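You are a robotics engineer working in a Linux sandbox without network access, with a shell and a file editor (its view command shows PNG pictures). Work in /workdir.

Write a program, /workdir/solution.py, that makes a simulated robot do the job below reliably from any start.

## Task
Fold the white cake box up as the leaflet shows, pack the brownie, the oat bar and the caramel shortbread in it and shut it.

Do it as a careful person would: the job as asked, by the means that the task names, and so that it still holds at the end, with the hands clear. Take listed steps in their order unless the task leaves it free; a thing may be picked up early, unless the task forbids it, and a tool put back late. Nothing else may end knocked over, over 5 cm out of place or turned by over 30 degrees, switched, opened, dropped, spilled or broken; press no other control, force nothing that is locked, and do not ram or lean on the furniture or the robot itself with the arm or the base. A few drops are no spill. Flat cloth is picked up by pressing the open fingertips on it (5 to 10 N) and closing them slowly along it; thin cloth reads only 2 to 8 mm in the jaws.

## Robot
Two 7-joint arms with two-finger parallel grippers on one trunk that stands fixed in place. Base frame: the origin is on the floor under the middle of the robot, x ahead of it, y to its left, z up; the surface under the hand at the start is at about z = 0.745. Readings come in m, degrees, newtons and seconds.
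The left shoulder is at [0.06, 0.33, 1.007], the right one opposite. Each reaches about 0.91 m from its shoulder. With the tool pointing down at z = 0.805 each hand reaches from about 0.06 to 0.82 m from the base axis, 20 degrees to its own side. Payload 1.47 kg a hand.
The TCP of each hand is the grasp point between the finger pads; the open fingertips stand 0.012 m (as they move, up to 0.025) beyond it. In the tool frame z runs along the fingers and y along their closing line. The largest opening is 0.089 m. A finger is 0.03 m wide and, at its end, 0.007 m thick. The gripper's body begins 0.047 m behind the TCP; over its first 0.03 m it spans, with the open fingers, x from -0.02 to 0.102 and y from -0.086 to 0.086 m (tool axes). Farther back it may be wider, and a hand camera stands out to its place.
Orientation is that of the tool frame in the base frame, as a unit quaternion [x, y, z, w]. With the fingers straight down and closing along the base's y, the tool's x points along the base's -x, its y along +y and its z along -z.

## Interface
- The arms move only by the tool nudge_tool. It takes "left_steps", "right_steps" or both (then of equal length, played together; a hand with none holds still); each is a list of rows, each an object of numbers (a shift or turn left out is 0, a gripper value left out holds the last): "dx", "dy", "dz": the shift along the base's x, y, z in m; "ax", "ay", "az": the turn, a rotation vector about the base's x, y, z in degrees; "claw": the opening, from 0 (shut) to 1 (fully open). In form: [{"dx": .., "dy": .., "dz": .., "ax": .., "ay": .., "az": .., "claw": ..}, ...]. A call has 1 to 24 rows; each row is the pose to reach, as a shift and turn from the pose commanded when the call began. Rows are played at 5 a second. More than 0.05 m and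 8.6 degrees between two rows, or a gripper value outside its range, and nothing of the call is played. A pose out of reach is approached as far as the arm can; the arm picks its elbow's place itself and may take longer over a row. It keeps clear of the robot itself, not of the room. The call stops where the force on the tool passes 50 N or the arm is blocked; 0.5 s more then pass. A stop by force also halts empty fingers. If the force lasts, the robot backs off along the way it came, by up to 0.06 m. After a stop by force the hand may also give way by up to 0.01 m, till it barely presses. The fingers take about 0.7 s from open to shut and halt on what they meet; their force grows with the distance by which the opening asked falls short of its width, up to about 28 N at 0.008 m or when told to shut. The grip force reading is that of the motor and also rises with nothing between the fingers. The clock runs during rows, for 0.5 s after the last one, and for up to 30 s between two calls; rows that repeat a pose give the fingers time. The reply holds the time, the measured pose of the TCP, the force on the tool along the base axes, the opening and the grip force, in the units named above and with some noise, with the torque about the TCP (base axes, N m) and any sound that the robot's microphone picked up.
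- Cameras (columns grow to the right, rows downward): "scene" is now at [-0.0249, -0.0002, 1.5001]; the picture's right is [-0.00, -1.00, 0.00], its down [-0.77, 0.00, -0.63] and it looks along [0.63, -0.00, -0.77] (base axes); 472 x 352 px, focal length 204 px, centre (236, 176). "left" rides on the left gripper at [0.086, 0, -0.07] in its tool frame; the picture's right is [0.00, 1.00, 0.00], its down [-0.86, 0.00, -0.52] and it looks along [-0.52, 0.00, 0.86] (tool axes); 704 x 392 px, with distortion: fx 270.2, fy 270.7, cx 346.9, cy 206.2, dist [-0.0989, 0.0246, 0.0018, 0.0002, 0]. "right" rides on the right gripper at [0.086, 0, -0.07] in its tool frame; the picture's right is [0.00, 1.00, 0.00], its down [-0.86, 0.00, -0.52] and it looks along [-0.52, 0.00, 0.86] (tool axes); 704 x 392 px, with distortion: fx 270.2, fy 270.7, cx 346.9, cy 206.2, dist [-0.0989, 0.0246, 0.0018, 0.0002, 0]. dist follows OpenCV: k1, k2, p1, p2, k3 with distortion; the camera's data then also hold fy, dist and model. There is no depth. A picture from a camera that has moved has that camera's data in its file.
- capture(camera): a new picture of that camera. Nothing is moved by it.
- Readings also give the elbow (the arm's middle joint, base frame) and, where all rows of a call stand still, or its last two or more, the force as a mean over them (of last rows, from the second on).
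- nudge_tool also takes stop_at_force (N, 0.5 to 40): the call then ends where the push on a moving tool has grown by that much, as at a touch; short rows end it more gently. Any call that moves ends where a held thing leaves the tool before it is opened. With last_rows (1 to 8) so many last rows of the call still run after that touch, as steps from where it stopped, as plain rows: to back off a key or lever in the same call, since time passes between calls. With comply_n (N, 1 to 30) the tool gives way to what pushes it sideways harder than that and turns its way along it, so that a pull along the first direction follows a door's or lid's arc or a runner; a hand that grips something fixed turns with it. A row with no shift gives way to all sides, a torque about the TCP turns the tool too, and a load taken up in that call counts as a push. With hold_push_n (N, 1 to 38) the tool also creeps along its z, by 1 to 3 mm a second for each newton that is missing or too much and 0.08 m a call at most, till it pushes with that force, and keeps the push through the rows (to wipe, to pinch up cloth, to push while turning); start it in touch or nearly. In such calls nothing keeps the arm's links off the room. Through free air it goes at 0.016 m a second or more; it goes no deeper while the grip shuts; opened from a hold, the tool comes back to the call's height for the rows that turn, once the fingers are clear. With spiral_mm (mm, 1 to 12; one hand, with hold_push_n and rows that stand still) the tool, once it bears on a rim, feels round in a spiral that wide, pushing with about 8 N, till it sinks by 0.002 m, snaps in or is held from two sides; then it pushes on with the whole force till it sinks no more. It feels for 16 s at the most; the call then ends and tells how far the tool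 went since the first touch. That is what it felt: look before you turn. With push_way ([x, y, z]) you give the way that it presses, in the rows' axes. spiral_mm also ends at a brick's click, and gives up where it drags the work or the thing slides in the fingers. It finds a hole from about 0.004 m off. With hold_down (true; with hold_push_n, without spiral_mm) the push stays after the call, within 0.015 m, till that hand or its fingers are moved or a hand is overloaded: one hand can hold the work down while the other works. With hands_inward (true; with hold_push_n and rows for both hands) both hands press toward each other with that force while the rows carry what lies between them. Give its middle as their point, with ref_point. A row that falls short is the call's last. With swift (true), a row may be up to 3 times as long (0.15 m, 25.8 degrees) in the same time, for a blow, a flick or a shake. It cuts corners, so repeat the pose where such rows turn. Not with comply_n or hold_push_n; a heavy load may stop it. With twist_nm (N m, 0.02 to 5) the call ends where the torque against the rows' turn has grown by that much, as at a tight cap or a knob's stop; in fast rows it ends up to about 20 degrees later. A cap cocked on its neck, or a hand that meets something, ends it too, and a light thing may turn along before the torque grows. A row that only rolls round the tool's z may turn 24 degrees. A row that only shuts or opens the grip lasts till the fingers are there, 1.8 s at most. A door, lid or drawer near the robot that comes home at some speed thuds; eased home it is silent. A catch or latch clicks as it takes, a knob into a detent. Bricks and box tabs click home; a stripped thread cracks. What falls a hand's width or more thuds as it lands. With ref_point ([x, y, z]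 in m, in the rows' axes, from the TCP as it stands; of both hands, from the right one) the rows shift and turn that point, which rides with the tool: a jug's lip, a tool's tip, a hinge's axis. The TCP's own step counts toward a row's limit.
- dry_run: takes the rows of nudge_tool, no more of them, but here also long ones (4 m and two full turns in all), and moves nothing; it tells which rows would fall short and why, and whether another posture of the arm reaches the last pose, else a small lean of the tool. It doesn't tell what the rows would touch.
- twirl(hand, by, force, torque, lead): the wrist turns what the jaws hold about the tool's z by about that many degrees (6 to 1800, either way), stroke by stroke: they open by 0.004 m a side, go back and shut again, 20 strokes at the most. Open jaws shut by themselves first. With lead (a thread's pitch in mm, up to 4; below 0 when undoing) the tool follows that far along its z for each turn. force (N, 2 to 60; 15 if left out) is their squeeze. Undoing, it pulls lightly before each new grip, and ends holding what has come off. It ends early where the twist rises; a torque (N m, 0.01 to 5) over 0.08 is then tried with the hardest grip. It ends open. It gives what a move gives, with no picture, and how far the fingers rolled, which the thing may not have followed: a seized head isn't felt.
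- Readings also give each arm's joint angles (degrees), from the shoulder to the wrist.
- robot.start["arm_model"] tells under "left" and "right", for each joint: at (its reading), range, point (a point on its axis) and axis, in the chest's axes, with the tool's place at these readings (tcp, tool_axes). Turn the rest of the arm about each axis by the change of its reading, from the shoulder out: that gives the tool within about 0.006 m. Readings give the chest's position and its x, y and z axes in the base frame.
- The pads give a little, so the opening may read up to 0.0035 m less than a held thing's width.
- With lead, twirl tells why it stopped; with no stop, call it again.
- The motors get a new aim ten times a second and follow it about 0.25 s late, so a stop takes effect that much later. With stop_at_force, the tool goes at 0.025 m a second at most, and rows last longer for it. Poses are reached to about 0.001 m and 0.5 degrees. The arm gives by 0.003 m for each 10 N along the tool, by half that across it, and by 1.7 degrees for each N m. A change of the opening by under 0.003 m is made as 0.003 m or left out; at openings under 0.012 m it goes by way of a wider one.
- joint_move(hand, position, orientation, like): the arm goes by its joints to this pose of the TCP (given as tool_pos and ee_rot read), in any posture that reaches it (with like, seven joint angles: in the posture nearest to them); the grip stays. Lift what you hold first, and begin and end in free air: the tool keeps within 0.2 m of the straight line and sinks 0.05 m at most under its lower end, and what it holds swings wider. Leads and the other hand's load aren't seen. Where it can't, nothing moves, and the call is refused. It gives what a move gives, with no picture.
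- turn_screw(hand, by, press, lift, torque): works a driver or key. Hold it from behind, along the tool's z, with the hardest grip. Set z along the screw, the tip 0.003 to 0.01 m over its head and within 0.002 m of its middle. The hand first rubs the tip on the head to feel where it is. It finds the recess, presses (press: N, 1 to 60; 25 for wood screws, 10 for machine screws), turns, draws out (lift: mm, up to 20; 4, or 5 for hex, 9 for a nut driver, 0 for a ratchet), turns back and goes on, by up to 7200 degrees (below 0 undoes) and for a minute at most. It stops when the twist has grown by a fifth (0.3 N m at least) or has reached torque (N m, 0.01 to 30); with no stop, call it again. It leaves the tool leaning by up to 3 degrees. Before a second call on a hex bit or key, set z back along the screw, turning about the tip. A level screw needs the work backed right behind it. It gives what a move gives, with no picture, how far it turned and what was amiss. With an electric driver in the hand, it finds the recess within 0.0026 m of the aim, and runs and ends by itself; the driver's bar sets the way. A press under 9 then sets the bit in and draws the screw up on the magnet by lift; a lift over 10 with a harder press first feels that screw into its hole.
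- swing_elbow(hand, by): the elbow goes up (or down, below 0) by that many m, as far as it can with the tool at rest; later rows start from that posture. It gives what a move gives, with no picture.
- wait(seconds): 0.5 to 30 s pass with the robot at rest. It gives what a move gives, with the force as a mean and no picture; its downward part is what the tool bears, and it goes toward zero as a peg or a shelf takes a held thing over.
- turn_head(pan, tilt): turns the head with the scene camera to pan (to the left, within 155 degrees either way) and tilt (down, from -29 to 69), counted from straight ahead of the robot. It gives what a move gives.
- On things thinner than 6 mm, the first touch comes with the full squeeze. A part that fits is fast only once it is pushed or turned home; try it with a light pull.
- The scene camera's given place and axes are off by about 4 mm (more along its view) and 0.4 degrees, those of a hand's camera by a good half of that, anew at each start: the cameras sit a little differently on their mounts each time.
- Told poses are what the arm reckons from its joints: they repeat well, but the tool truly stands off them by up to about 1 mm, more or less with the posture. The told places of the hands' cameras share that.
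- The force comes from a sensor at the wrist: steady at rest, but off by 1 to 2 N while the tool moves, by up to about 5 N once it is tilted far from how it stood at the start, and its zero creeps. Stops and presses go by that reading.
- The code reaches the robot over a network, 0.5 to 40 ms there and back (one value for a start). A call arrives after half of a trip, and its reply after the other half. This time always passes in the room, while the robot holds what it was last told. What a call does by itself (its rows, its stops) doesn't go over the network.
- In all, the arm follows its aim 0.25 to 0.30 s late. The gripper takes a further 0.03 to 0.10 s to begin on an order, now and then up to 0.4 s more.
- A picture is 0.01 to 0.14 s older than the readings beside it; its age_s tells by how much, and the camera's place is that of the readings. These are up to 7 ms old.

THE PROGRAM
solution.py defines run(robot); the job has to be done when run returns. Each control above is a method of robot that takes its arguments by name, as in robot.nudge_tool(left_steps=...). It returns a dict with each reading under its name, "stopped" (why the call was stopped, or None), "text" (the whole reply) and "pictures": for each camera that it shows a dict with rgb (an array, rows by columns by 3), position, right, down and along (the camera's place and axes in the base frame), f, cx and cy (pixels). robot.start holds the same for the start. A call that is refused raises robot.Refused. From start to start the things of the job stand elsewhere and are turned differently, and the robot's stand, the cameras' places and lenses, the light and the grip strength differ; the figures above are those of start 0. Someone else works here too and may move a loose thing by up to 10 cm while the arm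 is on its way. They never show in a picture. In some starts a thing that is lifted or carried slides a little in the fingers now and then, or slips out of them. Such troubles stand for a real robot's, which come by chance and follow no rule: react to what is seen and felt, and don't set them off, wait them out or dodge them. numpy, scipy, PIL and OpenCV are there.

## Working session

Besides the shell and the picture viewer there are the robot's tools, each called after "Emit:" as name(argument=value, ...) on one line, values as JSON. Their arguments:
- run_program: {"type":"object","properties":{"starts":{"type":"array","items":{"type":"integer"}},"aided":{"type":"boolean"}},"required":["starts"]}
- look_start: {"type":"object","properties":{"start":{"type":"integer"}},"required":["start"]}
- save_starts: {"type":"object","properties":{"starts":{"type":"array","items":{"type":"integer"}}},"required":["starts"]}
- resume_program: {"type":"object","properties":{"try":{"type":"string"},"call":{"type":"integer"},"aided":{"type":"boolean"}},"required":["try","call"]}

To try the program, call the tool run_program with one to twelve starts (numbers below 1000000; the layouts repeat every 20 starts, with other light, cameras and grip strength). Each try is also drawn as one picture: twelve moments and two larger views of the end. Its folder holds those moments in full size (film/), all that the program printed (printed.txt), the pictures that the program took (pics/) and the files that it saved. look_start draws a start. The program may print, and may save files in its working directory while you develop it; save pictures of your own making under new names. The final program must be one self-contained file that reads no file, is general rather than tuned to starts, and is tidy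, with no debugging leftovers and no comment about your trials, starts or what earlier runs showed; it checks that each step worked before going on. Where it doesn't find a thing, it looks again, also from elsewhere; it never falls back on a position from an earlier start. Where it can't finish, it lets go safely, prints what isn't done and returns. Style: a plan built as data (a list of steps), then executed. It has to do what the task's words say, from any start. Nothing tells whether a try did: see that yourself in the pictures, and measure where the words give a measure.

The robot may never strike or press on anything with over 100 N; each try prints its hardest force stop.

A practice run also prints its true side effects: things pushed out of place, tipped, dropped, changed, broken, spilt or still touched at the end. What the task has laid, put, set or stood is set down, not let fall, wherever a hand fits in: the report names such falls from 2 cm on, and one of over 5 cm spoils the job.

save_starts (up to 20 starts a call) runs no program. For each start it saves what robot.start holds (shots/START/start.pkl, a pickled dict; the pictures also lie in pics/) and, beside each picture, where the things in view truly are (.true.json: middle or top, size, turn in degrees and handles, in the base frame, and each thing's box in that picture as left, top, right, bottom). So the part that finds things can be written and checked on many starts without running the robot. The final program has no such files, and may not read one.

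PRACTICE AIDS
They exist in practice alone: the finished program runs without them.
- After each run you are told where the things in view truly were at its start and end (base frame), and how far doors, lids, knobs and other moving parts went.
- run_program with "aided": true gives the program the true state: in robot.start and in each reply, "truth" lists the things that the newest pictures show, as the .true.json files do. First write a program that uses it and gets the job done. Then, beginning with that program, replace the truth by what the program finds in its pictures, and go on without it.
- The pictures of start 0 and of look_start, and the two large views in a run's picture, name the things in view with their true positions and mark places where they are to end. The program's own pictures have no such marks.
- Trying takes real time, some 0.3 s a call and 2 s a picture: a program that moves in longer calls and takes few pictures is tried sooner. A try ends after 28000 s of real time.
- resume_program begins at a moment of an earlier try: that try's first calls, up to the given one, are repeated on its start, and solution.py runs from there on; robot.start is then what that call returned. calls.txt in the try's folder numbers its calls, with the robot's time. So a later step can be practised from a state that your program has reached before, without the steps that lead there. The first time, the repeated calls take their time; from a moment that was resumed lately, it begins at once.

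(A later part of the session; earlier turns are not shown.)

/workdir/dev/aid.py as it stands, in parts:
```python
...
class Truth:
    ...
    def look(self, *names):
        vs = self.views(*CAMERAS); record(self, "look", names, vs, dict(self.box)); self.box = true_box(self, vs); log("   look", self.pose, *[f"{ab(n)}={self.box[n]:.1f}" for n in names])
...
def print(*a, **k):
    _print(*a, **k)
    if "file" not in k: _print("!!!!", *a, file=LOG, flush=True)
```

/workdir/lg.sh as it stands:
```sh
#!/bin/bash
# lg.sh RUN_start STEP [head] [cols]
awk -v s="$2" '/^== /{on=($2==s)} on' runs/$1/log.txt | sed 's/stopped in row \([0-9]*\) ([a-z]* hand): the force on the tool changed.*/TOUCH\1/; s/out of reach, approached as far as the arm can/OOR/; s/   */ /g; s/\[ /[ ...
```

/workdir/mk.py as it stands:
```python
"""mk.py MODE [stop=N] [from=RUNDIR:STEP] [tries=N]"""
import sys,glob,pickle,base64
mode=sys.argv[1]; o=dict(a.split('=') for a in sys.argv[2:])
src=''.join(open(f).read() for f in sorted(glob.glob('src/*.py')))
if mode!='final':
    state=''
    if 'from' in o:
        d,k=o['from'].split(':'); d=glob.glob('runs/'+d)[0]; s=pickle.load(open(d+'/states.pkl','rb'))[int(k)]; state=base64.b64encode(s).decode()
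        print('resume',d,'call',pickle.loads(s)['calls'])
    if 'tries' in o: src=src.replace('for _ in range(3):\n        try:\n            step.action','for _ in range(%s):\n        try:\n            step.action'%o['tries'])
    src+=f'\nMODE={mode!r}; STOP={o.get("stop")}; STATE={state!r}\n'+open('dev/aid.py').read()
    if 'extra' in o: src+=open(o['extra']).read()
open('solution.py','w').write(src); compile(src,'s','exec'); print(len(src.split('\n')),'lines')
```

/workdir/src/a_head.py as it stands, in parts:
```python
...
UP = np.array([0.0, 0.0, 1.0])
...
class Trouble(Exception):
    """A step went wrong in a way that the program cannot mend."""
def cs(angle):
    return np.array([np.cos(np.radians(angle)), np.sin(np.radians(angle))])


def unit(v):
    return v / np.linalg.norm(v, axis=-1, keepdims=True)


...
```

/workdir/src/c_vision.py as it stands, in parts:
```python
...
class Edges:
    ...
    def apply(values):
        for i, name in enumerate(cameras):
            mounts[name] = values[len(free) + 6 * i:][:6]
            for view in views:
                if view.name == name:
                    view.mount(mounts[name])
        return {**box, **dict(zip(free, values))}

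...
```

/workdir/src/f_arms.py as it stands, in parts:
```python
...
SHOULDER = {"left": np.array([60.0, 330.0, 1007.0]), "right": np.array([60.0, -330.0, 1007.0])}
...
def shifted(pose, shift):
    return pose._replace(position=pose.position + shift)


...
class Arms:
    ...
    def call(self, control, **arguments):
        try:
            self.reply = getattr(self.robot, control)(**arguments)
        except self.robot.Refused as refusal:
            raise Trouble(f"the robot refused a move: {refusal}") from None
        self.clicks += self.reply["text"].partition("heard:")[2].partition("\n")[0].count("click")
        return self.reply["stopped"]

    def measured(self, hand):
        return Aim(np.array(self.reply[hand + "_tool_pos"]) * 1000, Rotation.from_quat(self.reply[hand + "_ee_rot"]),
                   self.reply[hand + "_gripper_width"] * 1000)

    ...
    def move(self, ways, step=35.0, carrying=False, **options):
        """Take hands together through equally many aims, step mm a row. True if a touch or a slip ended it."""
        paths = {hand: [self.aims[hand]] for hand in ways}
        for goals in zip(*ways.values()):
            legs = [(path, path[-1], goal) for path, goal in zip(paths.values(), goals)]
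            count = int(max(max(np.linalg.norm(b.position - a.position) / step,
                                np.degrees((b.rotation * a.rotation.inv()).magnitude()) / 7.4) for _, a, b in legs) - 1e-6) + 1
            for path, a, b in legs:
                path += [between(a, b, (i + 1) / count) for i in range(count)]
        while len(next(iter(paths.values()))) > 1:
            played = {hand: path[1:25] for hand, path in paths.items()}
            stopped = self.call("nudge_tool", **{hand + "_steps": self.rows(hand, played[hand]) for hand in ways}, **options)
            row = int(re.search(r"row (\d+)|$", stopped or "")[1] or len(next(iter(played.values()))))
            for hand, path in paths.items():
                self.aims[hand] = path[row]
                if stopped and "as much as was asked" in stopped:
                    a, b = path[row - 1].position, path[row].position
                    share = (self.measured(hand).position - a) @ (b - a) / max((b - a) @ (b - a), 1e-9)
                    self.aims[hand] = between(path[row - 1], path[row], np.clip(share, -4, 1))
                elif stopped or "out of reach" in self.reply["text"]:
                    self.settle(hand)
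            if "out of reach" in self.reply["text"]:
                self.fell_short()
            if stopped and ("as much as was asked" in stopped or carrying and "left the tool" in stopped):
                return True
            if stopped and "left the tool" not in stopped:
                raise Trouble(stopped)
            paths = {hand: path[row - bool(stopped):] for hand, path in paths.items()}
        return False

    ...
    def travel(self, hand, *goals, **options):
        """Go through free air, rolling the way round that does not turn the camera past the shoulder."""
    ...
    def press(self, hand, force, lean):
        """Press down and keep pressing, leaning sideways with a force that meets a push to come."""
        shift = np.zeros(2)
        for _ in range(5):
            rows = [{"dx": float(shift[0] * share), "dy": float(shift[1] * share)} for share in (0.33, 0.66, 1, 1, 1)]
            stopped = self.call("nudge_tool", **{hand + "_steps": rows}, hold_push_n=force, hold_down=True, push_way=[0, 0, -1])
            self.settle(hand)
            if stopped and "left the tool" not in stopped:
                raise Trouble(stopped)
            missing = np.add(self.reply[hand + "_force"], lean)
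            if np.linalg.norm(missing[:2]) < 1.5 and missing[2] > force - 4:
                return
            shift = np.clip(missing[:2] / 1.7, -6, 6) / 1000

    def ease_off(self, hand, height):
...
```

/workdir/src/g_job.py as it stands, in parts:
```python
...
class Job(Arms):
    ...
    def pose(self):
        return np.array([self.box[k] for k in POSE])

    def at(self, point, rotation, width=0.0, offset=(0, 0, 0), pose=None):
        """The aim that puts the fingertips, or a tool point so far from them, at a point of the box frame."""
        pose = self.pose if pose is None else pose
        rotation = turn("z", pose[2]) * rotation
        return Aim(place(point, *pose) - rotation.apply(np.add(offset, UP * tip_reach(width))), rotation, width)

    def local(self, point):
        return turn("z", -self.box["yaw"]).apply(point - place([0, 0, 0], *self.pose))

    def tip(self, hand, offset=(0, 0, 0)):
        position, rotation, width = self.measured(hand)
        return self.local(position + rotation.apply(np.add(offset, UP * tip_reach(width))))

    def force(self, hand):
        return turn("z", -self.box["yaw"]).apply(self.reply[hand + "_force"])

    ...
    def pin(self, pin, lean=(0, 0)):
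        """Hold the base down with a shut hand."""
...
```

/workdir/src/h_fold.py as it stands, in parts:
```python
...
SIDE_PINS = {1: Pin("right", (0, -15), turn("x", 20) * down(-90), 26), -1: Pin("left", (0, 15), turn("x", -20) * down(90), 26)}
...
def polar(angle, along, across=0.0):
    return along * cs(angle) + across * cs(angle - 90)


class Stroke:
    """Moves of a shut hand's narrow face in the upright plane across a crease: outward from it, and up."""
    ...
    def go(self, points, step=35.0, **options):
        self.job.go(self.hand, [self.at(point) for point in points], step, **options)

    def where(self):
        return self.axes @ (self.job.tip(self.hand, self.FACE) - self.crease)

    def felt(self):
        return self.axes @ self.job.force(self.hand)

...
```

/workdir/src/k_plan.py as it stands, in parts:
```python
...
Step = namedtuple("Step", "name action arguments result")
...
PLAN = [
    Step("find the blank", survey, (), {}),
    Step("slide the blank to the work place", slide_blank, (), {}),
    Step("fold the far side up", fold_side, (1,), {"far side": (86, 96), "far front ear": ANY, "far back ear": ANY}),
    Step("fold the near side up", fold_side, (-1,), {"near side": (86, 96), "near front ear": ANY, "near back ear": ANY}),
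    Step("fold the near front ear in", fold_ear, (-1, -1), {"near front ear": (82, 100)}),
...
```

```bash
cd /workdir; ./lg.sh 056_start0 13 30; ls runs | tail -32 | tr '\n' ' '; ls dev
```

```text
== 13 fold the far wing (after call 344)
 345 560s R [0.2 25.1 3.2] F[0.7 0.8 29.6] j7=31
 346 562s R [0.2 25.1 3.1] F[-3.1 -1.3 30. ] j7=31
 look [476.7 154.4 4.1]
 350 564s L [118.3 327.2 193.7] F[0.3 -0.3 0.6] w60.5/0 j7=-40
 351 573s L [116.6 237.3 113.9] F[2. 1. 1.7] w2.8/6 j7=-37 |[0 1 1] t0
 352 578s L [78.8 212.5 140.9] F[3.5 0.2 1.1] w3.2/7 j7=-128 fWg=94 |[0 1 1] t0
 353 584s L [96.8 215. 137.8] F[-1.6 -0.1 0.2] w3.2/7 j7=-94 lid=15 fWg=63 |[0 1 1] t0
 354 588s L [131.3 270.7 145.2] F[-0.1 -0.3 0.5] w43.9/0 j7=-38 lid=14 fWg=62 |[0 1 1] t0
 355 589s L [126.4 235.1 123. ] F[-0.1 -0.4 0.5] w43.9/0 j7=-37 |[0 1 1] t0
 356 592s L [73.5 229.1 124.5] F[2.5 -0.1 1.1] w29.7/1 j7=-36 fWg=128 |[0 1 1] t0 stopped in row 9 (left hand): the held thing left the tool; the commanded pose is now th
 357 593s L [73.4 229.2 124.4] F[2.2 -1.2 0.1] w29.7/1 j7=-36 |[0 1 1] t0
 358 596s L [61.3 237. 116.4] F[4.4 -1.6 0.6] w7.1/17 j7=-38 BW=29 lid=12 T=-1 fWg=172 |[-1 1 1] t0
 359 599s L [110. 233.9 123.3] F[0.1 -0.4 0.6] w44.4/0 j7=-37 BW=27 fWg=90 |[-1 1 1] t0
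 360 600s L [99.3 327.6 194.8] F[0.1 -0.4 0.3] w44.4/0 j7=-41 |[-1 1 1] t0
 look [476.4 155.4 4.8] fWg=90.2
045_start2 046_start2 047_start2 048_start2 049_start2 050_start2 051_start2 052_start0 052_start10 052_start12 052_start13 052_start14 052_start17 052_start19 052_start3 052_start5 052_start6 052_start7 052_start8 053_start0 053_start10 053_start17 053_start3 054_start0 054_start10 054_start3 055_start0 055_start17 055_start8 056_start0 056_start17 056_start8 aid.py
e1.py
e2.py
e3.py
e4.py
e5.py
e6.py
lib0.py
steps.py
```

```bash
cd /workdir; ./lg.sh 056_start0 2 70 200 | tail -n +29 | head -24; for r in 044 045 046 047 048; do echo "-- $r"; grep -n "wing(g\|jump\|joint_move\|swing" runs/${r}_start2/solution.py | grep -v "def " | cut -c1-260 | head -5; done; grep -h "twist\|gripped\|pinch\|beside" runs/04[4-8]_start2/printed.txt | cut -c1-200 | head -20
```

```text
 69 82s L [159.9 19. 20.4] F[0.2 -0.5 0.5] j7=20
 70 83s L [160.1 19.6 4.8] F[-0.1 -0.3 0.2] j7=20
 71 85s L [159.4 19.1 0.1] F[-4.2 0.3 7.8] j7=20
 72 88s L [152.4 20.1 2.2] F[10.4 -1.3 0.4] j7=21 fS=2
 73 89s L [152.4 20.2 1.8] F[12.7 -0.7 0.8] j7=21
 74 90s L [151.9 20.5 1.2] F[15.1 -0.8 0.4] j7=21 fS=1 |[-1 0 1] t0
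 75 91s L [151.8 20.6 0.7] F[14.2 -0.8 1.1] j7=21 |[-1 0 1] t0
 76 93s L [149.5 20.5 11.6] F[0.4 -0.4 0.4] j7=21 |[-3 -1 1] t0 stopped in row 9 (right hand): the force on the tool passed its limit at 50 N (the readings are from after the stop); the commanded pose
!!!! fold the far side up: stopped in row 9 (right hand): the force on the tool passed its limit at 50 N (the readings are from after the stop); the commanded pose is now the measured one
 77 97s L [149.6 22. 132.2] F[-0.1 -0.1 -0.1] j7=20 |[-3 -1 1] t0
 78 100s R [0.5 -46.9 121.6] F[0.2 -0. 0.3] j7=113 |[-3 -1 1] t0
 look [479.6 151.4 2.2] fS=1.0 fFE=0.0 fBE=0.1
 82 103s L [159.2 20.2 99.8] F[0.2 -0.1 -0.2] j7=21
 83 104s R [0.7 -14.5 99.7] F[0.6 -0. 0.7] j7=115
 look [479.6 151.4 2.3]
 87 105s R [0.3 -14.9 70.2] F[0.1 0.3 0.3] j7=113
 88 108s R [0.1 -14.2 7.9] F[0.3 0.4 2.4] j7=109
 89 110s R [2.4 -12.8 7.5] F[-7.4 -6.1 26.3] j7=109 |[1 2 1] t0
 90 111s R [2.3 -12.7 7.6] F[-5.4 -1.8 25.7] j7=108 |[1 2 1] t0
 91 113s R [2.3 -12.8 7.6] F[-5.4 -0.9 26.6] j7=108 |[1 2 1] t0
 look [481.3 152.6 2.4]
 95 114s L [159.2 19.8 20.1] F[-0.1 0.1 -0.1] j7=21
 96 115s L [159.1 19.5 4.8] F[-0.3 -0.1 0.3] j7=21
 97 117s L [159. 19.2 0.3] F[-3.3 1. 6.2] j7=21
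-- 044
89:        s.note(s.robot.joint_move(hand=h,position=list(map(float,p/1000)),orientation=list(map(float,r.as_quat())),**kw)); s.cmd[h]=(p,r)
90:        print('jump',h,s.last['stopped'],s.last[h+'_joint angles'],s.pose(h)[0]-p)
-- 045
93:        s.note(s.robot.joint_move(hand=h,position=list(map(float,p/1000)),orientation=list(map(float,r.as_quat())),**kw)); s.cmd[h]=(p,r)
94:        print('jump',h,s.last['stopped'],s.last[h+'_joint angles'],s.pose(h)[0]-p)
-- 046
93:        s.note(s.robot.joint_move(hand=h,position=list(map(float,p/1000)),orientation=list(map(float,r.as_quat())),**kw)); s.cmd[h]=(p,r)
94:        print('jump',h,s.last['stopped'],s.last[h+'_joint angles'],s.pose(h)[0]-p)
-- 047
93:        s.note(s.robot.joint_move(hand=h,position=list(map(float,p/1000)),orientation=list(map(float,r.as_quat())),**kw)); s.cmd[h]=(p,r)
94:        print('jump',h,s.last['stopped'],s.last[h+'_joint angles'],s.pose(h)[0]-p)
260:        g.snap('scene'); wing(g,h,sx,1); g.snap(h); g.snap('scene')
-- 048
93:        s.note(s.robot.joint_move(hand=h,position=list(map(float,p/1000)),orientation=list(map(float,r.as_quat())),**kw)); s.cmd[h]=(p,r)
94:        print('jump',h,s.last['stopped'],s.last[h+'_joint angles'],s.pose(h)[0]-p)
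256:        g.snap('scene'); wing(g,h,sx,1); g.snap(h); g.snap('scene')
gripped tip [ -0.3 225.4 202.2] err [-0.3 -0.5 -0.3] F [-0.   0.3  1.1] w 3.2 BW=28 LBE=88 LLW=92 lid=35 LF=-2 RBE=88 | [ 0 -1  1] 0 t0 
twist tip [ -0.  260.2 137.1] err [-0.  -0.4  0.2] F [ 0.2 -0.5 -0.4] w 6.4 LBE=88 LLW=92 lid=32 LF=94 RBE=88 RLW=91 | [ 0 -1  1] -1 t0 
gripped tip [117.2 240.  111.9] err [-0.3  0.9  0.3] F [1.  1.6 1.7] w 3.2 BW=28 LF=-1 | [0 0 1] 0 t0 
twist tip [ 60.1 220.5 133.8] err [-0.6 -0.1  0.1] F [1.9 0.7 1.4] w 3.2 BW=27 lid=14 LF=-1 RLW=126 | [0 0 1] 0 t0 
beside tip [125.4 236.2 121.8] err [-1.2 -0.6 -0.3] F [-0.2  0.3  0.6] w 42.0 BW=28 lid=12 LF=-1 RLW=63 | [0 0 1] 0 t0 
pinch tip [ 61.8 240.7 115. ] err [1.9 1.7 1.5] F [4.8 3.3 2.4] w 5.5 BW=28 lid=15 LF=-1 RLW=172 | [-4  3  1] 4 t0 
gripped tip [118.4 241.1 112.7] err [0.6 2.1 1.1] F [1.2 1.6 1.3] w 2.9 BW=28 LF=-1 | [0 0 1] 0 t0 
twist tip [ 61.2 221.3 134.4] err [0.5 0.9 0.5] F [2.4 0.6 0.6] w 3.2 BW=26 lid=15 LF=-1 RLW=125 | [0 1 1] 0 t0 
beside tip [127.6 238.8 120.7] err [ 0.6  0.6 -0.1] F [-0.1  0.3  0.8] w 44.4 BW=27 lid=13 LF=-1 RLW=62 | [0 1 1] 0 t0 
pinch tip [ 61.3 240.2 114.1] err [1.5 1.3 0.6] F [3.6 1.5 1.7] w 7.5 BW=29 lid=11 LF=-1 RLW=172 | [0 1 1] 0 t0 
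gripped tip [-117.4  242.3  108.4] err [ 0.2  1.1 -0.3] F [-1.   1.3  1.6] w 3.2 BW=27 lid=12 LF=-1 | [0 0 1] 0 t0 
twist tip [-62.  222.9 131.1] err [-1.2 -0.1 -0.3] F [-6.1  1.   1.1] w 3.2 BW=26 LLW=126 lid=14 LF=-1 | [0 0 1] 0 t0 
beside tip [-126.2  240.7  117.8] err [0.6 0.3 0.1] F [-0.1  0.6  0.8] w 42.3 BW=27 LLW=63 lid=12 LF=-1 | [0 0 1] 0 t0 
pinch tip [-60.5 241.9 110.9] err [-0.7  0.8  0.3] F [-5.1  1.6  2. ] w 7.5 BW=27 LLW=172 lid=11 LF=-0 | [0 0 1] 0 t0 
gripped tip [ -0.2 297.1 142.2] err [-0.1  1.7 -0.6] F [-0.8  1.7  1.6] w 3.2 BW=26 LBE=88 LLW=90 lid=11 RBE=88 | [0 0 1] 0 t0 
twist tip [ -0.2 258.9 142.8] err [-0.3  0.5 -0.4] F [-2.1 -0.   0. ] w 4.9 BW=21 LBE=88 LLW=90 lid=16 LF=99 RBE=88 | [0 0 1] 0 t0 
```

```bash
cd /workdir; cat > dev/x1.py <<'E'
def xlift(job, side):
    s = Stroke(job, "left", (86.5, 20), 0); length, force = 51.5, 13
    job.pin(SIDE_PINS[1], (6, 0))
    s.go([(length + 6, 70), (length + 6, 20), (length + 6, 5)]); s.go([(length + 6, -3.5)] * 2, 2)
    floor = s.where()[1]
    loaded = np.array([length - force / 2.5, floor - 0.8])
    s.go([(length + 6, floor), (length, floor - 0.3), loaded], 1.5)
    for _ in range(6):
        height, (push, bearing) = s.where()[1], s.felt()
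        if abs(force - push) < force / 10 and height < floor + 0.5: break
        loaded += np.clip((push - force) / 1.6, -5, 5), min(0, floor - height) + max(0, bearing - 2) / 3.5
        s.go([loaded], 1)
    reach, height = s.where()
    for a in np.linspace(0, 34, 13):
        s.go([polar(a, loaded[0], height - loaded[1]) + (0, floor)], 20)
        A = Truth.A["far side"]; w = s.where() - (0, 1.5) - (job.local(np.array(Truth.T["white cake box"]["centre"]) * 1000)[0], 0); F = s.felt()
        pitch = np.degrees(np.arcsin(job.measured("left").rotation.apply(UP)[0]))
        print(f"a={a:.0f} flap={A:.1f} along={w@cs(A):.1f} up={w@cs(A+90):.1f} N={F@cs(A):.1f} f={-F@cs(A+90):.1f} pitch={pitch:.1f} pin={job.force('right')}")
PLAN[2] = Step("x", xlift, (1,), {})
E
python3 mk.py truth tries=1 stop=3 from=056_start0:2 extra=dev/x1.py; sed -i 's/job.pin(SIDE_PINS\[1\], (6, 0))/job.travel("left", s.at((57, 100))); job.pin(SIDE_PINS[1], (6, 0))/' dev/x1.py;  python3 mk.py truth tries=1 stop=3 from=056_start0:2 extra=dev/x1.py
```

```text
resume runs/056_start0 call 33
1265 lines
resume runs/056_start0 call 33
1265 lines
```

Emit:
resume_program(try="056_start0", call=33, aided=true)

```text
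start 0: the program ran to its end; ended at 62 s after 15 calls; force stops 1, the hardest at 50 N; side effects: none; picture: runs/057_start0/film.png
truly, at the start (base frame, m): white cake box middle [0.584, 0.096, 0.746], turned 20.0 degrees; brownie middle [0.57, -0.277, 0.765], turned -58.0 degrees; white cake box inside top [0.583, 0.098, 0.748], turned 20.0 degrees; oat bar middle [0.65, -0.235, 0.764], turned -65.0 degrees; caramel shortbread middle [0.73, -0.193, 0.764], turned -60.0 degrees; white cake box left back ear middle [0.439, 0.168, 0.746], turned to 0.0 degrees (shut 90.0, open 0.0); white cake box left side middle [0.478, 0.058, 0.746], turned to 0.0 degrees (shut 90.0, open 0.0); serving slate middle [0.65, -0.235, 0.749], turned -62.0 degrees; white cake box left lid wing middle [0.409, 0.28, 0.746], turned to 0.0 degrees (shut 90.0, open 0.0); white cake box back wall middle [0.544, 0.206, 0.746], turned to -0.0 degrees (shut 90.0, open 0.0); white cake box left front ear middle [0.518, -0.053, 0.746], turned to -0.0 degrees (shut 90.0, open 0.0); white cake box lid middle [0.506, 0.312, 0.746], turned to 0.0 degrees (shut 90.0, open 0.0); white cake box inner wall middle [0.643, -0.068, 0.746], turned to 0.0 degrees (shut 90.0, open 0.0); white cake box wall top middle [0.633, -0.041, 0.746], turned to -0.0 degrees (shut 90.0, open 0.0); white cake box front wall middle [0.624, -0.014, 0.746], turned to -0.0 degrees (shut 90.0, open 0.0)
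truly, at the end (base frame, m): white cake box middle [0.484, 0.151, 0.746], turned 0.0 degrees; brownie middle [0.57, -0.277, 0.765], turned -58.0 degrees; white cake box inside top [0.484, 0.153, 0.748], turned 0.0 degrees; oat bar middle [0.65, -0.235, 0.764], turned -65.0 degrees; caramel shortbread middle [0.73, -0.193, 0.764], turned -60.0 degrees; white cake box front wall middle [0.485, 0.034, 0.747], turned to 0.0 degrees (shut 90.0, open 0.0); white cake box wall top middle [0.485, 0.005, 0.747], turned to 0.5 degrees (shut 90.0, open 0.0); white cake box inner wall middle [0.485, -0.023, 0.747], turned to -0.0 degrees (shut 90.0, open 0.0); white cake box right front ear middle [0.597, 0.034, 0.747], turned to 0.0 degrees (shut 90.0, open 0.0); white cake box left front ear middle [0.373, 0.033, 0.747], turned to 0.1 degrees (shut 90.0, open 0.0); white cake box right side middle [0.596, 0.152, 0.747], turned to 0.1 degrees (shut 90.0, open 0.0); white cake box left side middle [0.372, 0.15, 0.747], turned to 0.1 degrees (shut 90.0, open 0.0); white cake box back wall middle [0.483, 0.268, 0.747], turned to 0.0 degrees (shut 90.0, open 0.0); white cake box right back ear middle [0.595, 0.269, 0.747], turned to 0.1 degrees (shut 90.0, open 0.0); white cake box left back ear middle [0.371, 0.267, 0.747], turned to 0.1 degrees (shut 90.0, open 0.0); cake box leaflet middle [0.878, 0.213, 0.878], turned -77.0 degrees
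truly, parts that move: white cake box left back ear turns from 90 (shut) to 0 (open) degrees: 0 at the start, 0 to 0.1 on the way, 0.1 at the end; white cake box left side turns from 90 (shut) to 0 (open) degrees: 0 at the start, 0 to 0.1 on the way, 0.1 at the end; white cake box left lid wing turns from 90 (shut) to 0 (open) degrees: 0 at the start, 0 to 0.5 on the way, 0.5 at the end; white cake box back wall turns from 90 (shut) to 0 (open) degrees: -0 at the start, -0 to -0 on the way, 0 at the end; white cake box left front ear turns from 90 (shut) to 0 (open) degrees: -0 at the start, -0 to 0.1 on the way, 0.1 at the end; white cake box lid turns from 90 (shut) to 0 (open) degrees: 0 at the start, 0 to 0.1 on the way, -0 at the end; white cake box inner wall turns from 90 (shut) to 0 (open) degrees: 0 at the start, 0 to 0 on the way, -0 at the end; white cake box wall top turns from 90 (shut) to 0 (open) degrees: -0 at the start, -0 to 0.5 on the way, 0.5 at the end
x: stopped in row 5 (right hand): the force on the tool passed its limit at 50 N (the readings are from after the stop); the commanded pose is now the measured one
FAILED 2 x
```

```bash
cd /workdir; ./lg.sh 057_start0 2 30 190; grep -c "passed its limit" runs/0*/printed.txt | grep -v ":0"; ./lg.sh 056_start17 2 24 120 | tail -14;  ./lg.sh 056_start8 2 24 120 | tail -14
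```

```text
== 2 x (after call 33)
 34 40s L [158.2 19.4 99.3] F[0.2 -0.2 0. ] j7=19
 35 44s R [0.9 -14.7 99.1] F[-0.3 0.2 0.5] j7=116
 look [482.4 149.4 0.3]
 39 45s R [0.8 -14.9 69.6] F[-0. -0.1 0.1] j7=114
 40 48s R [1.6 -14.7 7.9] F[0.9 -0.6 2.4] j7=110 |[0 1 1] t0
 41 50s R [2.8 -13.2 8. ] F[-0.3 -0.5 2.4] j7=110 |[2 2 1] t0 stopped in row 5 (right hand): the force on the tool passed its limit at 50 N (the readings are from after the stop); the comman
!!!! x: stopped in row 5 (right hand): the force on the tool passed its limit at 50 N (the readings are from after the stop); the commanded pose is now the measured one
 42 53s L [159.7 20.3 219.3] F[-0.2 0. 0.2] j7=18 |[2 2 1] t0
 43 56s R [3. -43.7 121.7] F[0.5 0.2 0.5] j7=114 |[2 2 1] t0
 look [483.6 151.4 0.3]
 47 59s L [160.8 18.9 339.2] F[-0.3 0. -0.3] j7=18
 48 62s R [1.6 -76.9 236.4] F[-0.1 -0.2 0.5] j7=118
!!!! FAILED 2 x
runs/010_start2/printed.txt:2
runs/011_start2/printed.txt:2
runs/015_start2/printed.txt:2
runs/026_start2/printed.txt:2
runs/035_start2/printed.txt:2
runs/044_start2/printed.txt:2
runs/046_start2/printed.txt:2
runs/055_start0/printed.txt:1
runs/056_start0/printed.txt:1
runs/057_start0/printed.txt:1
 38 46s L [159.3 20.1 20.2] F[0.2 0. 0.1] j7=12
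 39 48s L [159.3 20.1 4.2] F[0.2 0.1 -0.1] j7=12
 40 50s L [159.6 19.8 0.1] F[-3.2 0.8 7. ] j7=12
 41 52s L [151.8 20.4 1.9] F[7.7 -1. -0.2] j7=13 fS=2
 42 54s L [151.9 20.5 2.1] F[12.1 -0.6 -0.1] j7=13
 43 55s L [152.4 20.5 1. ] F[11.8 -0.6 0.3] j7=13 fS=1
 44 55s L [152.3 20.6 0.5] F[13.3 -0.3 0.9] j7=13
 45 58s L [138.8 20.2 19.4] F[0.1 -0.3 -0.3] j7=13 fS=3 |[-1 0 1] t0
 46 60s L [139.7 20.6 69.1] F[0. 0. -0.3] j7=13 |[-1 0 1] t0
 look [435.3 190.7 -0.1]
 50 61s L [160.2 20.2 20.3] F[0.4 -0.2 0.1] j7=13
 51 62s L [159.7 20.1 4.4] F[0.3 0. -0.2] j7=13
 52 64s L [160.2 20.1 0.3] F[-4.2 1.1 8.8] j7=13 |[1 0 1] t0
 53 67s L [152.1 20.3 1.5] F[8.6 -0.6 -0.2] j7=13 fS=5 |[1 0 1] t0
 47 60s L [159.8 19. 20.8] F[0.3 -0.1 0.4] j7=24
 48 61s L [159.6 18.9 5. ] F[0.3 -0. 0.2] j7=24
 49 63s L [159.2 19. 0.5] F[-2.9 1.3 7.4] j7=24
 50 66s L [152.6 19.7 2.3] F[7. 0.1 0. ] j7=24 fS=2
 51 67s L [152.6 19.7 2.3] F[11.6 0.1 0. ] j7=25
 52 68s L [152.5 19.8 2.1] F[12.9 0.1 0.4] j7=25
 53 69s L [152.6 19.8 0.7] F[12.3 0.2 1.8] j7=25 fS=0
 54 72s L [139.4 19.2 20.2] F[0.4 -0. 0.1] w0.0/19 j7=24 |[-1 0 1] t0
 55 73s L [139.1 19. 70.7] F[0.2 0.1 -0.2] j7=23
 look [414.6 150.6 2.9]
 59 74s L [159.3 18.8 20.9] F[0.3 -0.2 0.4] j7=23
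 60 75s L [159.2 19.5 5. ] F[0.2 -0. 0. ] j7=24
 61 77s L [159.4 19.4 0.4] F[-2.8 1.2 7.2] j7=24
 62 80s L [152.2 19. 2.2] F[6.8 -0.7 0.2] j7=24 fS=2
```

```bash
cd /workdir; python3 - <<'E'
p='src/f_arms.py'; s=open(p).read()
s=s.replace('''            if stopped and "left the tool" not in stopped:
                raise Trouble(stopped)
            missing = np.add''','''            if stopped and "left the tool" not in stopped and "passed its limit" not in stopped:
                raise Trouble(stopped)
            missing = np.add''')
s=s.replace('''            shift = np.clip(missing[:2] / 1.7, -6, 6) / 1000
''','''            shift = np.clip(missing[:2] / 1.7, -6, 6) / 1000 * (not stopped)
''')
open(p,'w').write(s)
E
python3 mk.py truth tries=1 stop=3 from=056_start0:2 extra=dev/x1.py
```

```text
resume runs/056_start0 call 33
1265 lines
```

Emit:
resume_program(try="056_start0", call=33, aided=true)

```text
start 0: the program ran to its end; ended at 74 s after 33 calls; force stops 0; side effects: cake box is still touched; picture: runs/058_start0/film.png
truly, at the start (base frame, m): white cake box middle [0.584, 0.096, 0.746], turned 20.0 degrees; brownie middle [0.57, -0.277, 0.765], turned -58.0 degrees; white cake box inside top [0.583, 0.098, 0.748], turned 20.0 degrees; oat bar middle [0.65, -0.235, 0.764], turned -65.0 degrees; caramel shortbread middle [0.73, -0.193, 0.764], turned -60.0 degrees; white cake box left back ear middle [0.439, 0.168, 0.746], turned to 0.0 degrees (shut 90.0, open 0.0); white cake box left side middle [0.478, 0.058, 0.746], turned to 0.0 degrees (shut 90.0, open 0.0); serving slate middle [0.65, -0.235, 0.749], turned -62.0 degrees; white cake box left lid wing middle [0.409, 0.28, 0.746], turned to 0.0 degrees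 (shut 90.0, open 0.0); white cake box back wall middle [0.544, 0.206, 0.746], turned to -0.0 degrees (shut 90.0, open 0.0); white cake box left front ear middle [0.518, -0.053, 0.746], turned to -0.0 degrees (shut 90.0, open 0.0); white cake box lid middle [0.506, 0.312, 0.746], turned to 0.0 degrees (shut 90.0, open 0.0); white cake box inner wall middle [0.643, -0.068, 0.746], turned to 0.0 degrees (shut 90.0, open 0.0); white cake box wall top middle [0.633, -0.041, 0.746], turned to -0.0 degrees (shut 90.0, open 0.0); white cake box front wall middle [0.624, -0.014, 0.746], turned to -0.0 degrees (shut 90.0, open 0.0)
truly, at the end (base frame, m): white cake box middle [0.482, 0.151, 0.746], turned 1.0 degrees; brownie middle [0.57, -0.277, 0.765], turned -58.0 degrees; white cake box inside top [0.482, 0.153, 0.748], turned 1.0 degrees; white cake box right side middle [0.595, 0.153, 0.746], turned to 0.0 degrees (shut 90.0, open 0.0); white cake box front wall middle [0.484, 0.034, 0.746], turned to 0.0 degrees (shut 90.0, open 0.0); white cake box right back ear middle [0.592, 0.27, 0.747], turned to 0.1 degrees (shut 90.0, open 0.0); white cake box left side middle [0.37, 0.149, 0.747], turned to 0.1 degrees (shut 90.0, open 0.0); white cake box wall top middle [0.485, 0.005, 0.747], turned to 0.5 degrees (shut 90.0, open 0.0); white cake box back wall middle [0.481, 0.268, 0.746], turned to 0.0 degrees (shut 90.0, open 0.0); white cake box right front ear middle [0.596, 0.035, 0.747], turned to 0.0 degrees (shut 90.0, open 0.0); white cake box left front ear middle [0.372, 0.032, 0.747], turned to 0.1 degrees (shut 90.0, open 0.0); white cake box inner wall middle [0.485, -0.024, 0.747], turned to -0.0 degrees (shut 90.0, open 0.0); white cake box left back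 ear middle [0.369, 0.266, 0.747], turned to 0.1 degrees (shut 90.0, open 0.0); white cake box right lid wing middle [0.581, 0.385, 0.747], turned to 0.2 degrees (shut 90.0, open 0.0); cake box leaflet middle [0.878, 0.213, 0.878], turned -77.0 degrees; white cake box lid middle [0.479, 0.38, 0.747], turned to -0.0 degrees (shut 90.0, open 0.0)
truly, parts that move: white cake box left back ear turns from 90 (shut) to 0 (open) degrees: 0 at the start, 0 to 0.1 on the way, 0.1 at the end; white cake box left side turns from 90 (shut) to 0 (open) degrees: 0 at the start, 0 to 0.1 on the way, 0.1 at the end; white cake box left lid wing turns from 90 (shut) to 0 (open) degrees: 0 at the start, 0 to 0.5 on the way, 0.5 at the end; white cake box back wall turns from 90 (shut) to 0 (open) degrees: -0 at the start, -0 to -0 on the way, 0 at the end; white cake box left front ear turns from 90 (shut) to 0 (open) degrees: -0 at the start, -0 to 0.1 on the way, 0.1 at the end; white cake box lid turns from 90 (shut) to 0 (open) degrees: 0 at the start, 0 to 0 on the way, -0 at the end; white cake box inner wall turns from 90 (shut) to 0 (open) degrees: 0 at the start, 0 to 0 on the way, -0 at the end; white cake box wall top turns from 90 (shut) to 0 (open) degrees: -0 at the start, -0 to 0.5 on the way, 0.5 at the end
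a=0 flap=0.5 along=50.6 up=-0.9 N=13.1 f=0.3 pitch=0.2 pin=[-6.6 -0.9 26.4]
a=3 flap=1.6 along=50.2 up=-0.6 N=13.5 f=0.9 pitch=0.2 pin=[-6.6 -0.8 26.3]
a=6 flap=3.8 along=50.2 up=-0.7 N=13.3 f=1.7 pitch=0.1 pin=[-6.6 -0.5 26.2]
a=8 flap=6.6 along=50.0 up=-0.5 N=13.4 f=2.5 pitch=0.1 pin=[-6.7 -0.4 26.7]
a=11 flap=7.7 along=50.8 up=-0.8 N=12.3 f=2.9 pitch=0.0 pin=[-6.6 -0.8 26.4]
a=14 flap=9.8 along=50.7 up=-0.7 N=12.2 f=3.9 pitch=0.0 pin=[-6.8 -1.  26.7]
a=17 flap=12.6 along=50.7 up=-0.6 N=11.5 f=4.4 pitch=0.0 pin=[-6.9 -0.9 26.3]
a=20 flap=14.2 along=50.6 up=-0.6 N=11.2 f=4.5 pitch=0.0 pin=[-7.  -0.8 26.4]
a=23 flap=0.0 along=41.3 up=11.8 N=-0.0 f=0.1 pitch=-1.1 pin=[-6.2 -0.8 26.4]
a=26 flap=0.0 along=40.5 up=12.7 N=-0.0 f=0.2 pitch=-1.3 pin=[-6.5 -0.4 26.2]
a=28 flap=0.0 along=40.2 up=15.2 N=-0.2 f=0.2 pitch=-1.3 pin=[-6.5 -0.5 26. ]
a=31 flap=0.0 along=39.3 up=17.2 N=-0.1 f=-0.1 pitch=-1.3 pin=[-6.4 -0.6 26.4]
a=34 flap=0.0 along=38.6 up=19.3 N=-0.0 f=0.1 pitch=-1.1 pin=[-6.3 -0.7 26.4]
END 3
```

```bash
cd /workdir; cat > dev/x1.py <<'E'
def xlift(job, side):
    s = Stroke(job, "left", (86.5, 20), 0); length, force = 51.5, 14
    job.travel("left", s.at((57, 100))); job.pin(SIDE_PINS[1], (7, 0))
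    s.go([(length + 6, 70), (length + 6, 20), (length + 6, 5)]); s.go([(length + 6, -3)] * 2, 2)
    floor = s.where()[1]
    loaded = np.array([length - force / 1.9, floor - 5.5])
    s.go([(length - 1, floor - 3.5), loaded], 1.5)
    for _ in range(4):
        push, bearing = s.felt(); print("load", s.where(), push, bearing, floor)
        if abs(force - push) < force / 10 and bearing > 2: break
        loaded += np.clip((push - force) / 1.6, -5, 5), np.clip((bearing - 4) / 2.5, -2, 2)
        s.go([loaded], 1)
    for a in np.linspace(0, 34, 13):
        s.go([polar(a, loaded[0] - np.interp(a, (0, 20, 34), (0, 2.5, 1))) + (0, floor + (loaded[1] - floor) * max(0, 1 - a / 12))], 20)
        A = Truth.A["far side"]; w = s.where() - (0, 1.5) - (job.local(np.array(Truth.T["white cake box"]["centre"]) * 1000)[0], 0); F = s.felt()
        print(f"a={a:.0f} flap={A:.1f} along={w@cs(A):.1f} up={w@cs(A+90):.1f} N={F@cs(A):.1f} f={-F@cs(A+90):.1f} pin={job.force('right')}")
PLAN[2] = Step("x", xlift, (1,), {})
E
python3 mk.py truth tries=1 stop=3 from=056_start0:2 extra=dev/x1.py
```

```text
resume runs/056_start0 call 33
1263 lines
```

Emit:
resume_program(try="056_start0", call=33, aided=true)

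```text
start 0: the program ran to its end; ended at 74 s after 27 calls; force stops 1, the hardest at 50 N; side effects: none; picture: runs/059_start0/film.png
truly, at the start (base frame, m): white cake box middle [0.584, 0.096, 0.746], turned 20.0 degrees; brownie middle [0.57, -0.277, 0.765], turned -58.0 degrees; white cake box inside top [0.583, 0.098, 0.748], turned 20.0 degrees; oat bar middle [0.65, -0.235, 0.764], turned -65.0 degrees; caramel shortbread middle [0.73, -0.193, 0.764], turned -60.0 degrees; white cake box left back ear middle [0.439, 0.168, 0.746], turned to 0.0 degrees (shut 90.0, open 0.0); white cake box left side middle [0.478, 0.058, 0.746], turned to 0.0 degrees (shut 90.0, open 0.0); serving slate middle [0.65, -0.235, 0.749], turned -62.0 degrees; white cake box left lid wing middle [0.409, 0.28, 0.746], turned to 0.0 degrees (shut 90.0, open 0.0); white cake box back wall middle [0.544, 0.206, 0.746], turned to -0.0 degrees (shut 90.0, open 0.0); white cake box left front ear middle [0.518, -0.053, 0.746], turned to -0.0 degrees (shut 90.0, open 0.0); white cake box lid middle [0.506, 0.312, 0.746], turned to 0.0 degrees (shut 90.0, open 0.0); white cake box inner wall middle [0.643, -0.068, 0.746], turned to 0.0 degrees (shut 90.0, open 0.0); white cake box wall top middle [0.633, -0.041, 0.746], turned to -0.0 degrees (shut 90.0, open 0.0); white cake box front wall middle [0.624, -0.014, 0.746], turned to -0.0 degrees (shut 90.0, open 0.0)
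truly, at the end (base frame, m): white cake box middle [0.481, 0.151, 0.746], turned 1.0 degrees; brownie middle [0.57, -0.277, 0.765], turned -58.0 degrees; white cake box inside top [0.481, 0.152, 0.748], turned 1.0 degrees; oat bar middle [0.65, -0.235, 0.764], turned -65.0 degrees; caramel shortbread middle [0.73, -0.193, 0.764], turned -60.0 degrees; white cake box front wall middle [0.484, 0.033, 0.747], turned to 0.1 degrees (shut 90.0, open 0.0); white cake box wall top middle [0.484, 0.005, 0.747], turned to 0.5 degrees (shut 90.0, open 0.0); white cake box right side middle [0.593, 0.153, 0.747], turned to 0.0 degrees (shut 90.0, open 0.0); white cake box inner wall middle [0.485, -0.024, 0.747], turned to -0.0 degrees (shut 90.0, open 0.0); white cake box right front ear middle [0.596, 0.036, 0.747], turned to 0.0 degrees (shut 90.0, open 0.0); white cake box left front ear middle [0.372, 0.031, 0.747], turned to 0.1 degrees (shut 90.0, open 0.0); white cake box right back ear middle [0.59, 0.27, 0.747], turned to 0.1 degrees (shut 90.0, open 0.0); white cake box left side middle [0.369, 0.148, 0.747], turned to 0.1 degrees (shut 90.0, open 0.0); cake box leaflet middle [0.878, 0.213, 0.878], turned -77.0 degrees; white cake box back wall middle [0.479, 0.268, 0.746], turned to -0.0 degrees (shut 90.0, open 0.0); white cake box right lid wing middle [0.578, 0.386, 0.747], turned to 0.2 degrees (shut 90.0, open 0.0)
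truly, parts that move: white cake box left back ear turns from 90 (shut) to 0 (open) degrees: 0 at the start, 0 to 0.1 on the way, 0.1 at the end; white cake box left side turns from 90 (shut) to 0 (open) degrees: 0 at the start, 0 to 0.1 on the way, 0.1 at the end; white cake box left lid wing turns from 90 (shut) to 0 (open) degrees: 0 at the start, 0 to 0.5 on the way, 0.5 at the end; white cake box back wall turns from 90 (shut) to 0 (open) degrees: -0 at the start, -0 to -0 on the way, -0 at the end; white cake box left front ear turns from 90 (shut) to 0 (open) degrees: -0 at the start, -0 to 0.1 on the way, 0.1 at the end; white cake box lid turns from 90 (shut) to 0 (open) degrees: 0 at the start, 0 to 0 on the way, 0 at the end; white cake box inner wall turns from 90 (shut) to 0 (open) degrees: 0 at the start, 0 to 0 on the way, -0 at the end; white cake box wall top turns from 90 (shut) to 0 (open) degrees: -0 at the start, -0 to 0.5 on the way, 0.5 at the end
load [51.1  0.4] 9.391975877060764 1.9999999999999998 0.5154480913158749
load [50.4  0.3] 13.990444480048787 1.3999999999999997 0.5154480913158749
load [50.4  0.3] 13.994692750540842 2.9999999999999996 0.5154480913158749
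a=0 flap=0.0 along=50.7 up=-1.2 N=14.0 f=-2.8 pin=[-6.6 -0.6 26.2]
x: stopped in row 1 (right hand): the force on the tool passed its limit at 50 N (the readings are from after the stop); the commanded pose is now the measured one
FAILED 2 x
```

```bash
cd /workdir; cat > dev/x1.py <<'E'
def give(hand, pose, force):
    toward = unit((SHOULDER[hand] - pose.position) * (1, 1, 0))
    return 0.58 * np.array(force) - 0.3 * (force[2] * toward + (force @ toward) * UP)
def xlift(job, side):
    s = Stroke(job, "left", (86.5, -15), 0); length, force = 51.5, 14
    pin = SIDE_PINS[1]
    job.travel("left", s.at((57, 100)))
    job.travel("right", job.at([*pin.point, 100], pin.rotation)); job.go("right", [job.at([*pin.point, 20], pin.rotation)])
    job.go("right", [job.at([*pin.point, 7], pin.rotation)], 5)
    touch = job.aims["right"]
    def P(*f): return shifted(touch, give("right", touch, np.array(f, float)))
    def show(t): print(t, "pin", job.tip("right"), job.force("right"), "L", s.where(), s.felt(), Truth.A.get("far side"))
    job.go("right", [P(0, 0, -24)], 3); show("pressed")
    s.go([(length + 6, 70), (length + 6, 20), (length + 6, 5)]); show("left alone")
    job.look(); s.go([(length + 6, -3)] * 2, 2); show("left alone")
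    job.call("wait", seconds=3); show("wait")
    job.move({"left": [s.at((length, -3))], "right": [P(5, 0, -24)]}, 2); show("both")
    job.go("right", [P(7, 0, -24)], 3); show("right alone")
PLAN[2] = Step("x", xlift, (1,), {})
E
python3 mk.py truth tries=1 stop=3 from=056_start0:2 extra=dev/x1.py
```

```text
resume runs/056_start0 call 33
1265 lines
```

Emit:
resume_program(try="056_start0", call=33, aided=true)

```text
start 0: the program ran to its end; ended at 57 s after 13 calls; force stops 0; side effects: cake box is still touched; picture: runs/060_start0/film.png
truly, at the start (base frame, m): white cake box middle [0.584, 0.096, 0.746], turned 20.0 degrees; brownie middle [0.57, -0.277, 0.765], turned -58.0 degrees; white cake box inside top [0.583, 0.098, 0.748], turned 20.0 degrees; oat bar middle [0.65, -0.235, 0.764], turned -65.0 degrees; caramel shortbread middle [0.73, -0.193, 0.764], turned -60.0 degrees; white cake box left back ear middle [0.439, 0.168, 0.746], turned to 0.0 degrees (shut 90.0, open 0.0); white cake box left side middle [0.478, 0.058, 0.746], turned to 0.0 degrees (shut 90.0, open 0.0); serving slate middle [0.65, -0.235, 0.749], turned -62.0 degrees; white cake box left lid wing middle [0.409, 0.28, 0.746], turned to 0.0 degrees (shut 90.0, open 0.0); white cake box back wall middle [0.544, 0.206, 0.746], turned to -0.0 degrees (shut 90.0, open 0.0); white cake box left front ear middle [0.518, -0.053, 0.746], turned to -0.0 degrees (shut 90.0, open 0.0); white cake box lid middle [0.506, 0.312, 0.746], turned to 0.0 degrees (shut 90.0, open 0.0); white cake box inner wall middle [0.643, -0.068, 0.746], turned to 0.0 degrees (shut 90.0, open 0.0); white cake box wall top middle [0.633, -0.041, 0.746], turned to -0.0 degrees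 (shut 90.0, open 0.0); white cake box front wall middle [0.624, -0.014, 0.746], turned to -0.0 degrees (shut 90.0, open 0.0)
truly, at the end (base frame, m): white cake box middle [0.482, 0.149, 0.746], turned 0.0 degrees; brownie middle [0.57, -0.277, 0.765], turned -58.0 degrees; white cake box inside top [0.482, 0.151, 0.748], turned 0.0 degrees; white cake box right side middle [0.594, 0.15, 0.747], turned to 0.1 degrees (shut 90.0, open 0.0); white cake box front wall middle [0.483, 0.032, 0.747], turned to 0.0 degrees (shut 90.0, open 0.0); white cake box right front ear middle [0.595, 0.033, 0.747], turned to 0.0 degrees (shut 90.0, open 0.0); white cake box left side middle [0.37, 0.149, 0.747], turned to 0.1 degrees (shut 90.0, open 0.0); white cake box wall top middle [0.483, 0.003, 0.747], turned to 0.5 degrees (shut 90.0, open 0.0); white cake box right back ear middle [0.593, 0.267, 0.747], turned to 0.1 degrees (shut 90.0, open 0.0); white cake box back wall middle [0.481, 0.267, 0.746], turned to 0.0 degrees (shut 90.0, open 0.0); white cake box left front ear middle [0.371, 0.031, 0.747], turned to 0.1 degrees (shut 90.0, open 0.0); white cake box inner wall middle [0.483, -0.025, 0.747], turned to -0.0 degrees (shut 90.0, open 0.0); white cake box left back ear middle [0.37, 0.266, 0.747], turned to 0.1 degrees (shut 90.0, open 0.0); cake box leaflet middle [0.878, 0.213, 0.878], turned -77.0 degrees; white cake box lid middle [0.481, 0.379, 0.746], turned to -0.0 degrees (shut 90.0, open 0.0); white cake box right lid wing middle [0.583, 0.383, 0.747], turned to 0.2 degrees (shut 90.0, open 0.0)
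truly, parts that move: white cake box left back ear turns from 90 (shut) to 0 (open) degrees: 0 at the start, 0 to 0.1 on the way, 0.1 at the end; white cake box left side turns from 90 (shut) to 0 (open) degrees: 0 at the start, 0 to 0.1 on the way, 0.1 at the end; white cake box left lid wing turns from 90 (shut) to 0 (open) degrees: 0 at the start, 0 to 0.5 on the way, 0.5 at the end; white cake box back wall turns from 90 (shut) to 0 (open) degrees: -0 at the start, -0 to -0 on the way, 0 at the end; white cake box left front ear turns from 90 (shut) to 0 (open) degrees: -0 at the start, -0 to 0.1 on the way, 0.1 at the end; white cake box lid turns from 90 (shut) to 0 (open) degrees: 0 at the start, 0 to 0 on the way, -0 at the end; white cake box inner wall turns from 90 (shut) to 0 (open) degrees: 0 at the start, 0 to 0 on the way, -0 at the end; white cake box wall top turns from 90 (shut) to 0 (open) degrees: -0 at the start, -0 to 0.5 on the way, 0.5 at the end
pressed pin [  1.2 -14.6   7.8] [ 1.3  2.3 16.3] L [ 57.  100.4] [-0.   0.1] 0.1
left alone pin [  1.2 -14.6   7.8] [ 0.9  2.2 17. ] L [57.8  5.6] [-0.1  0.2] 0.1
left alone pin [  1.1 -14.7   7.8] [ 1.4  2.3 16.4] L [57.9  0.6] [-2.7  5. ] 0.1
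wait pin [  1.1 -14.8   7.8] [ 1.4  2.1 16.4] L [57.9  0.6] [-2.6  4.9] 0.1
both pin [  1.1 -14.8   7.8] [-2.2  1.1 16.7] L [54.2  0.4] [2.6 4.2] 0.1
right alone pin [  1.1 -14.8   7.8] [-3.8  0.5 17.4] L [54.1  0.4] [2.5 4.4] 0.1
END 3
```

```bash
cd /workdir; sed -n 248,262p runs/048_start2/solution.py | cut -c1-260; grep -n "j7\|joint" runs/04[78]_start2/printed.txt | head; head -c 600 runs/048_start2/calls.txt; ls runs/048_start2/film runs/047_start2/film
```

```text
    o,e,n=lid_frame(bw,lam); t=e*cs(tuck)[0]+n*cs(tuck)[1]
    return g.P(o+e*(174+pull)+t*rad,aim(-t,[1,0,0]),w)
def run(robot):
    g=Rig(robot); g.snap('left'); g.snap('right'); g.frame_truth(); g.w['right']=0; g.w['left']=0
    h='left'; g.show=('BW','lid','LF')
    at=lambda *a,**k:tuck_at(g,*a,**k)
    g.w['left']=60; g.hold('right',29,(3.5,0)); g.snap('right'); g.frame_truth()
    for sx in (1,-1):
        g.snap('scene'); wing(g,h,sx,1); g.snap(h); g.snap('scene')
        if sx>0:
            o,e,n=lid_frame(g.A['back wall'],g.A['lid'])
            g.go(left=[g.P(o+e*260,aim(-e,n),60),g.P(o+e*250+[-120,0,0],aim(-e,[-1,0,0]),60)]); g.hold('right',29,(-3.5,0)); g.snap(h); g.snap('right'); g.frame_truth(); print(g.last['left_joint angles'])
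    g.hold('right',25); g.snap('right'); g.frame_truth()
    g.show=('BW','lid','LF','LLW','RLW','LBE','RBE')
    bw,lam=g.A['back wall'],g.A['lid']; o,e,n=lid_frame(bw,lam)
1 5.8 s joint_move
2 9.6 s joint_move
3 9.6 s capture
4 9.6 s capture
5 11.5 s nudge_tool
6 14.0 s nudge_tool
7 15.3 s nudge_tool
8 17.0 s nudge_tool
9 18.5 s nudge_tool
10 20.1 s nudge_tool
11 20.1 s capture
12 22.2 s nudge_tool
13 23.8 s nudge_tool
14 25.9 s nudge_tool
15 27.5 s nudge_tool
16 28.6 s nudge_tool
17 29.5 s nudge_tool
18 30.2 s nudge_tool
19 33.2 s nudge_tool
20 34.5 s nudge_tool
21 36.4 s nudge_tool
22 38.6 s nudge_tool
23 41.1 s nudge_tool
24 43.0 s nudge_tool
25 45.0 s nudge_tool
26 46.1 s nudge_tool
27 49.2 s nudge_tool
28 51.7 s nudge_tool
29 54.1 s nudge_tool
30 56.6 s nudruns/047_start2/film:
00_396s.png
01_396s.png
02_417s.png
03_417s.png
04_417s.png
05_419s.png
06_419s.png
07_438s.png
08_438s.png
09_438s.png
10_450s.png
11_450s.png

runs/048_start2/film:
00_396s.png
01_419s.png
02_422s.png
03_452s.png
04_485s.png
05_497s.png
06_523s.png
07_527s.png
08_543s.png
09_547s.png
10_548s.png
11_550s.png
```

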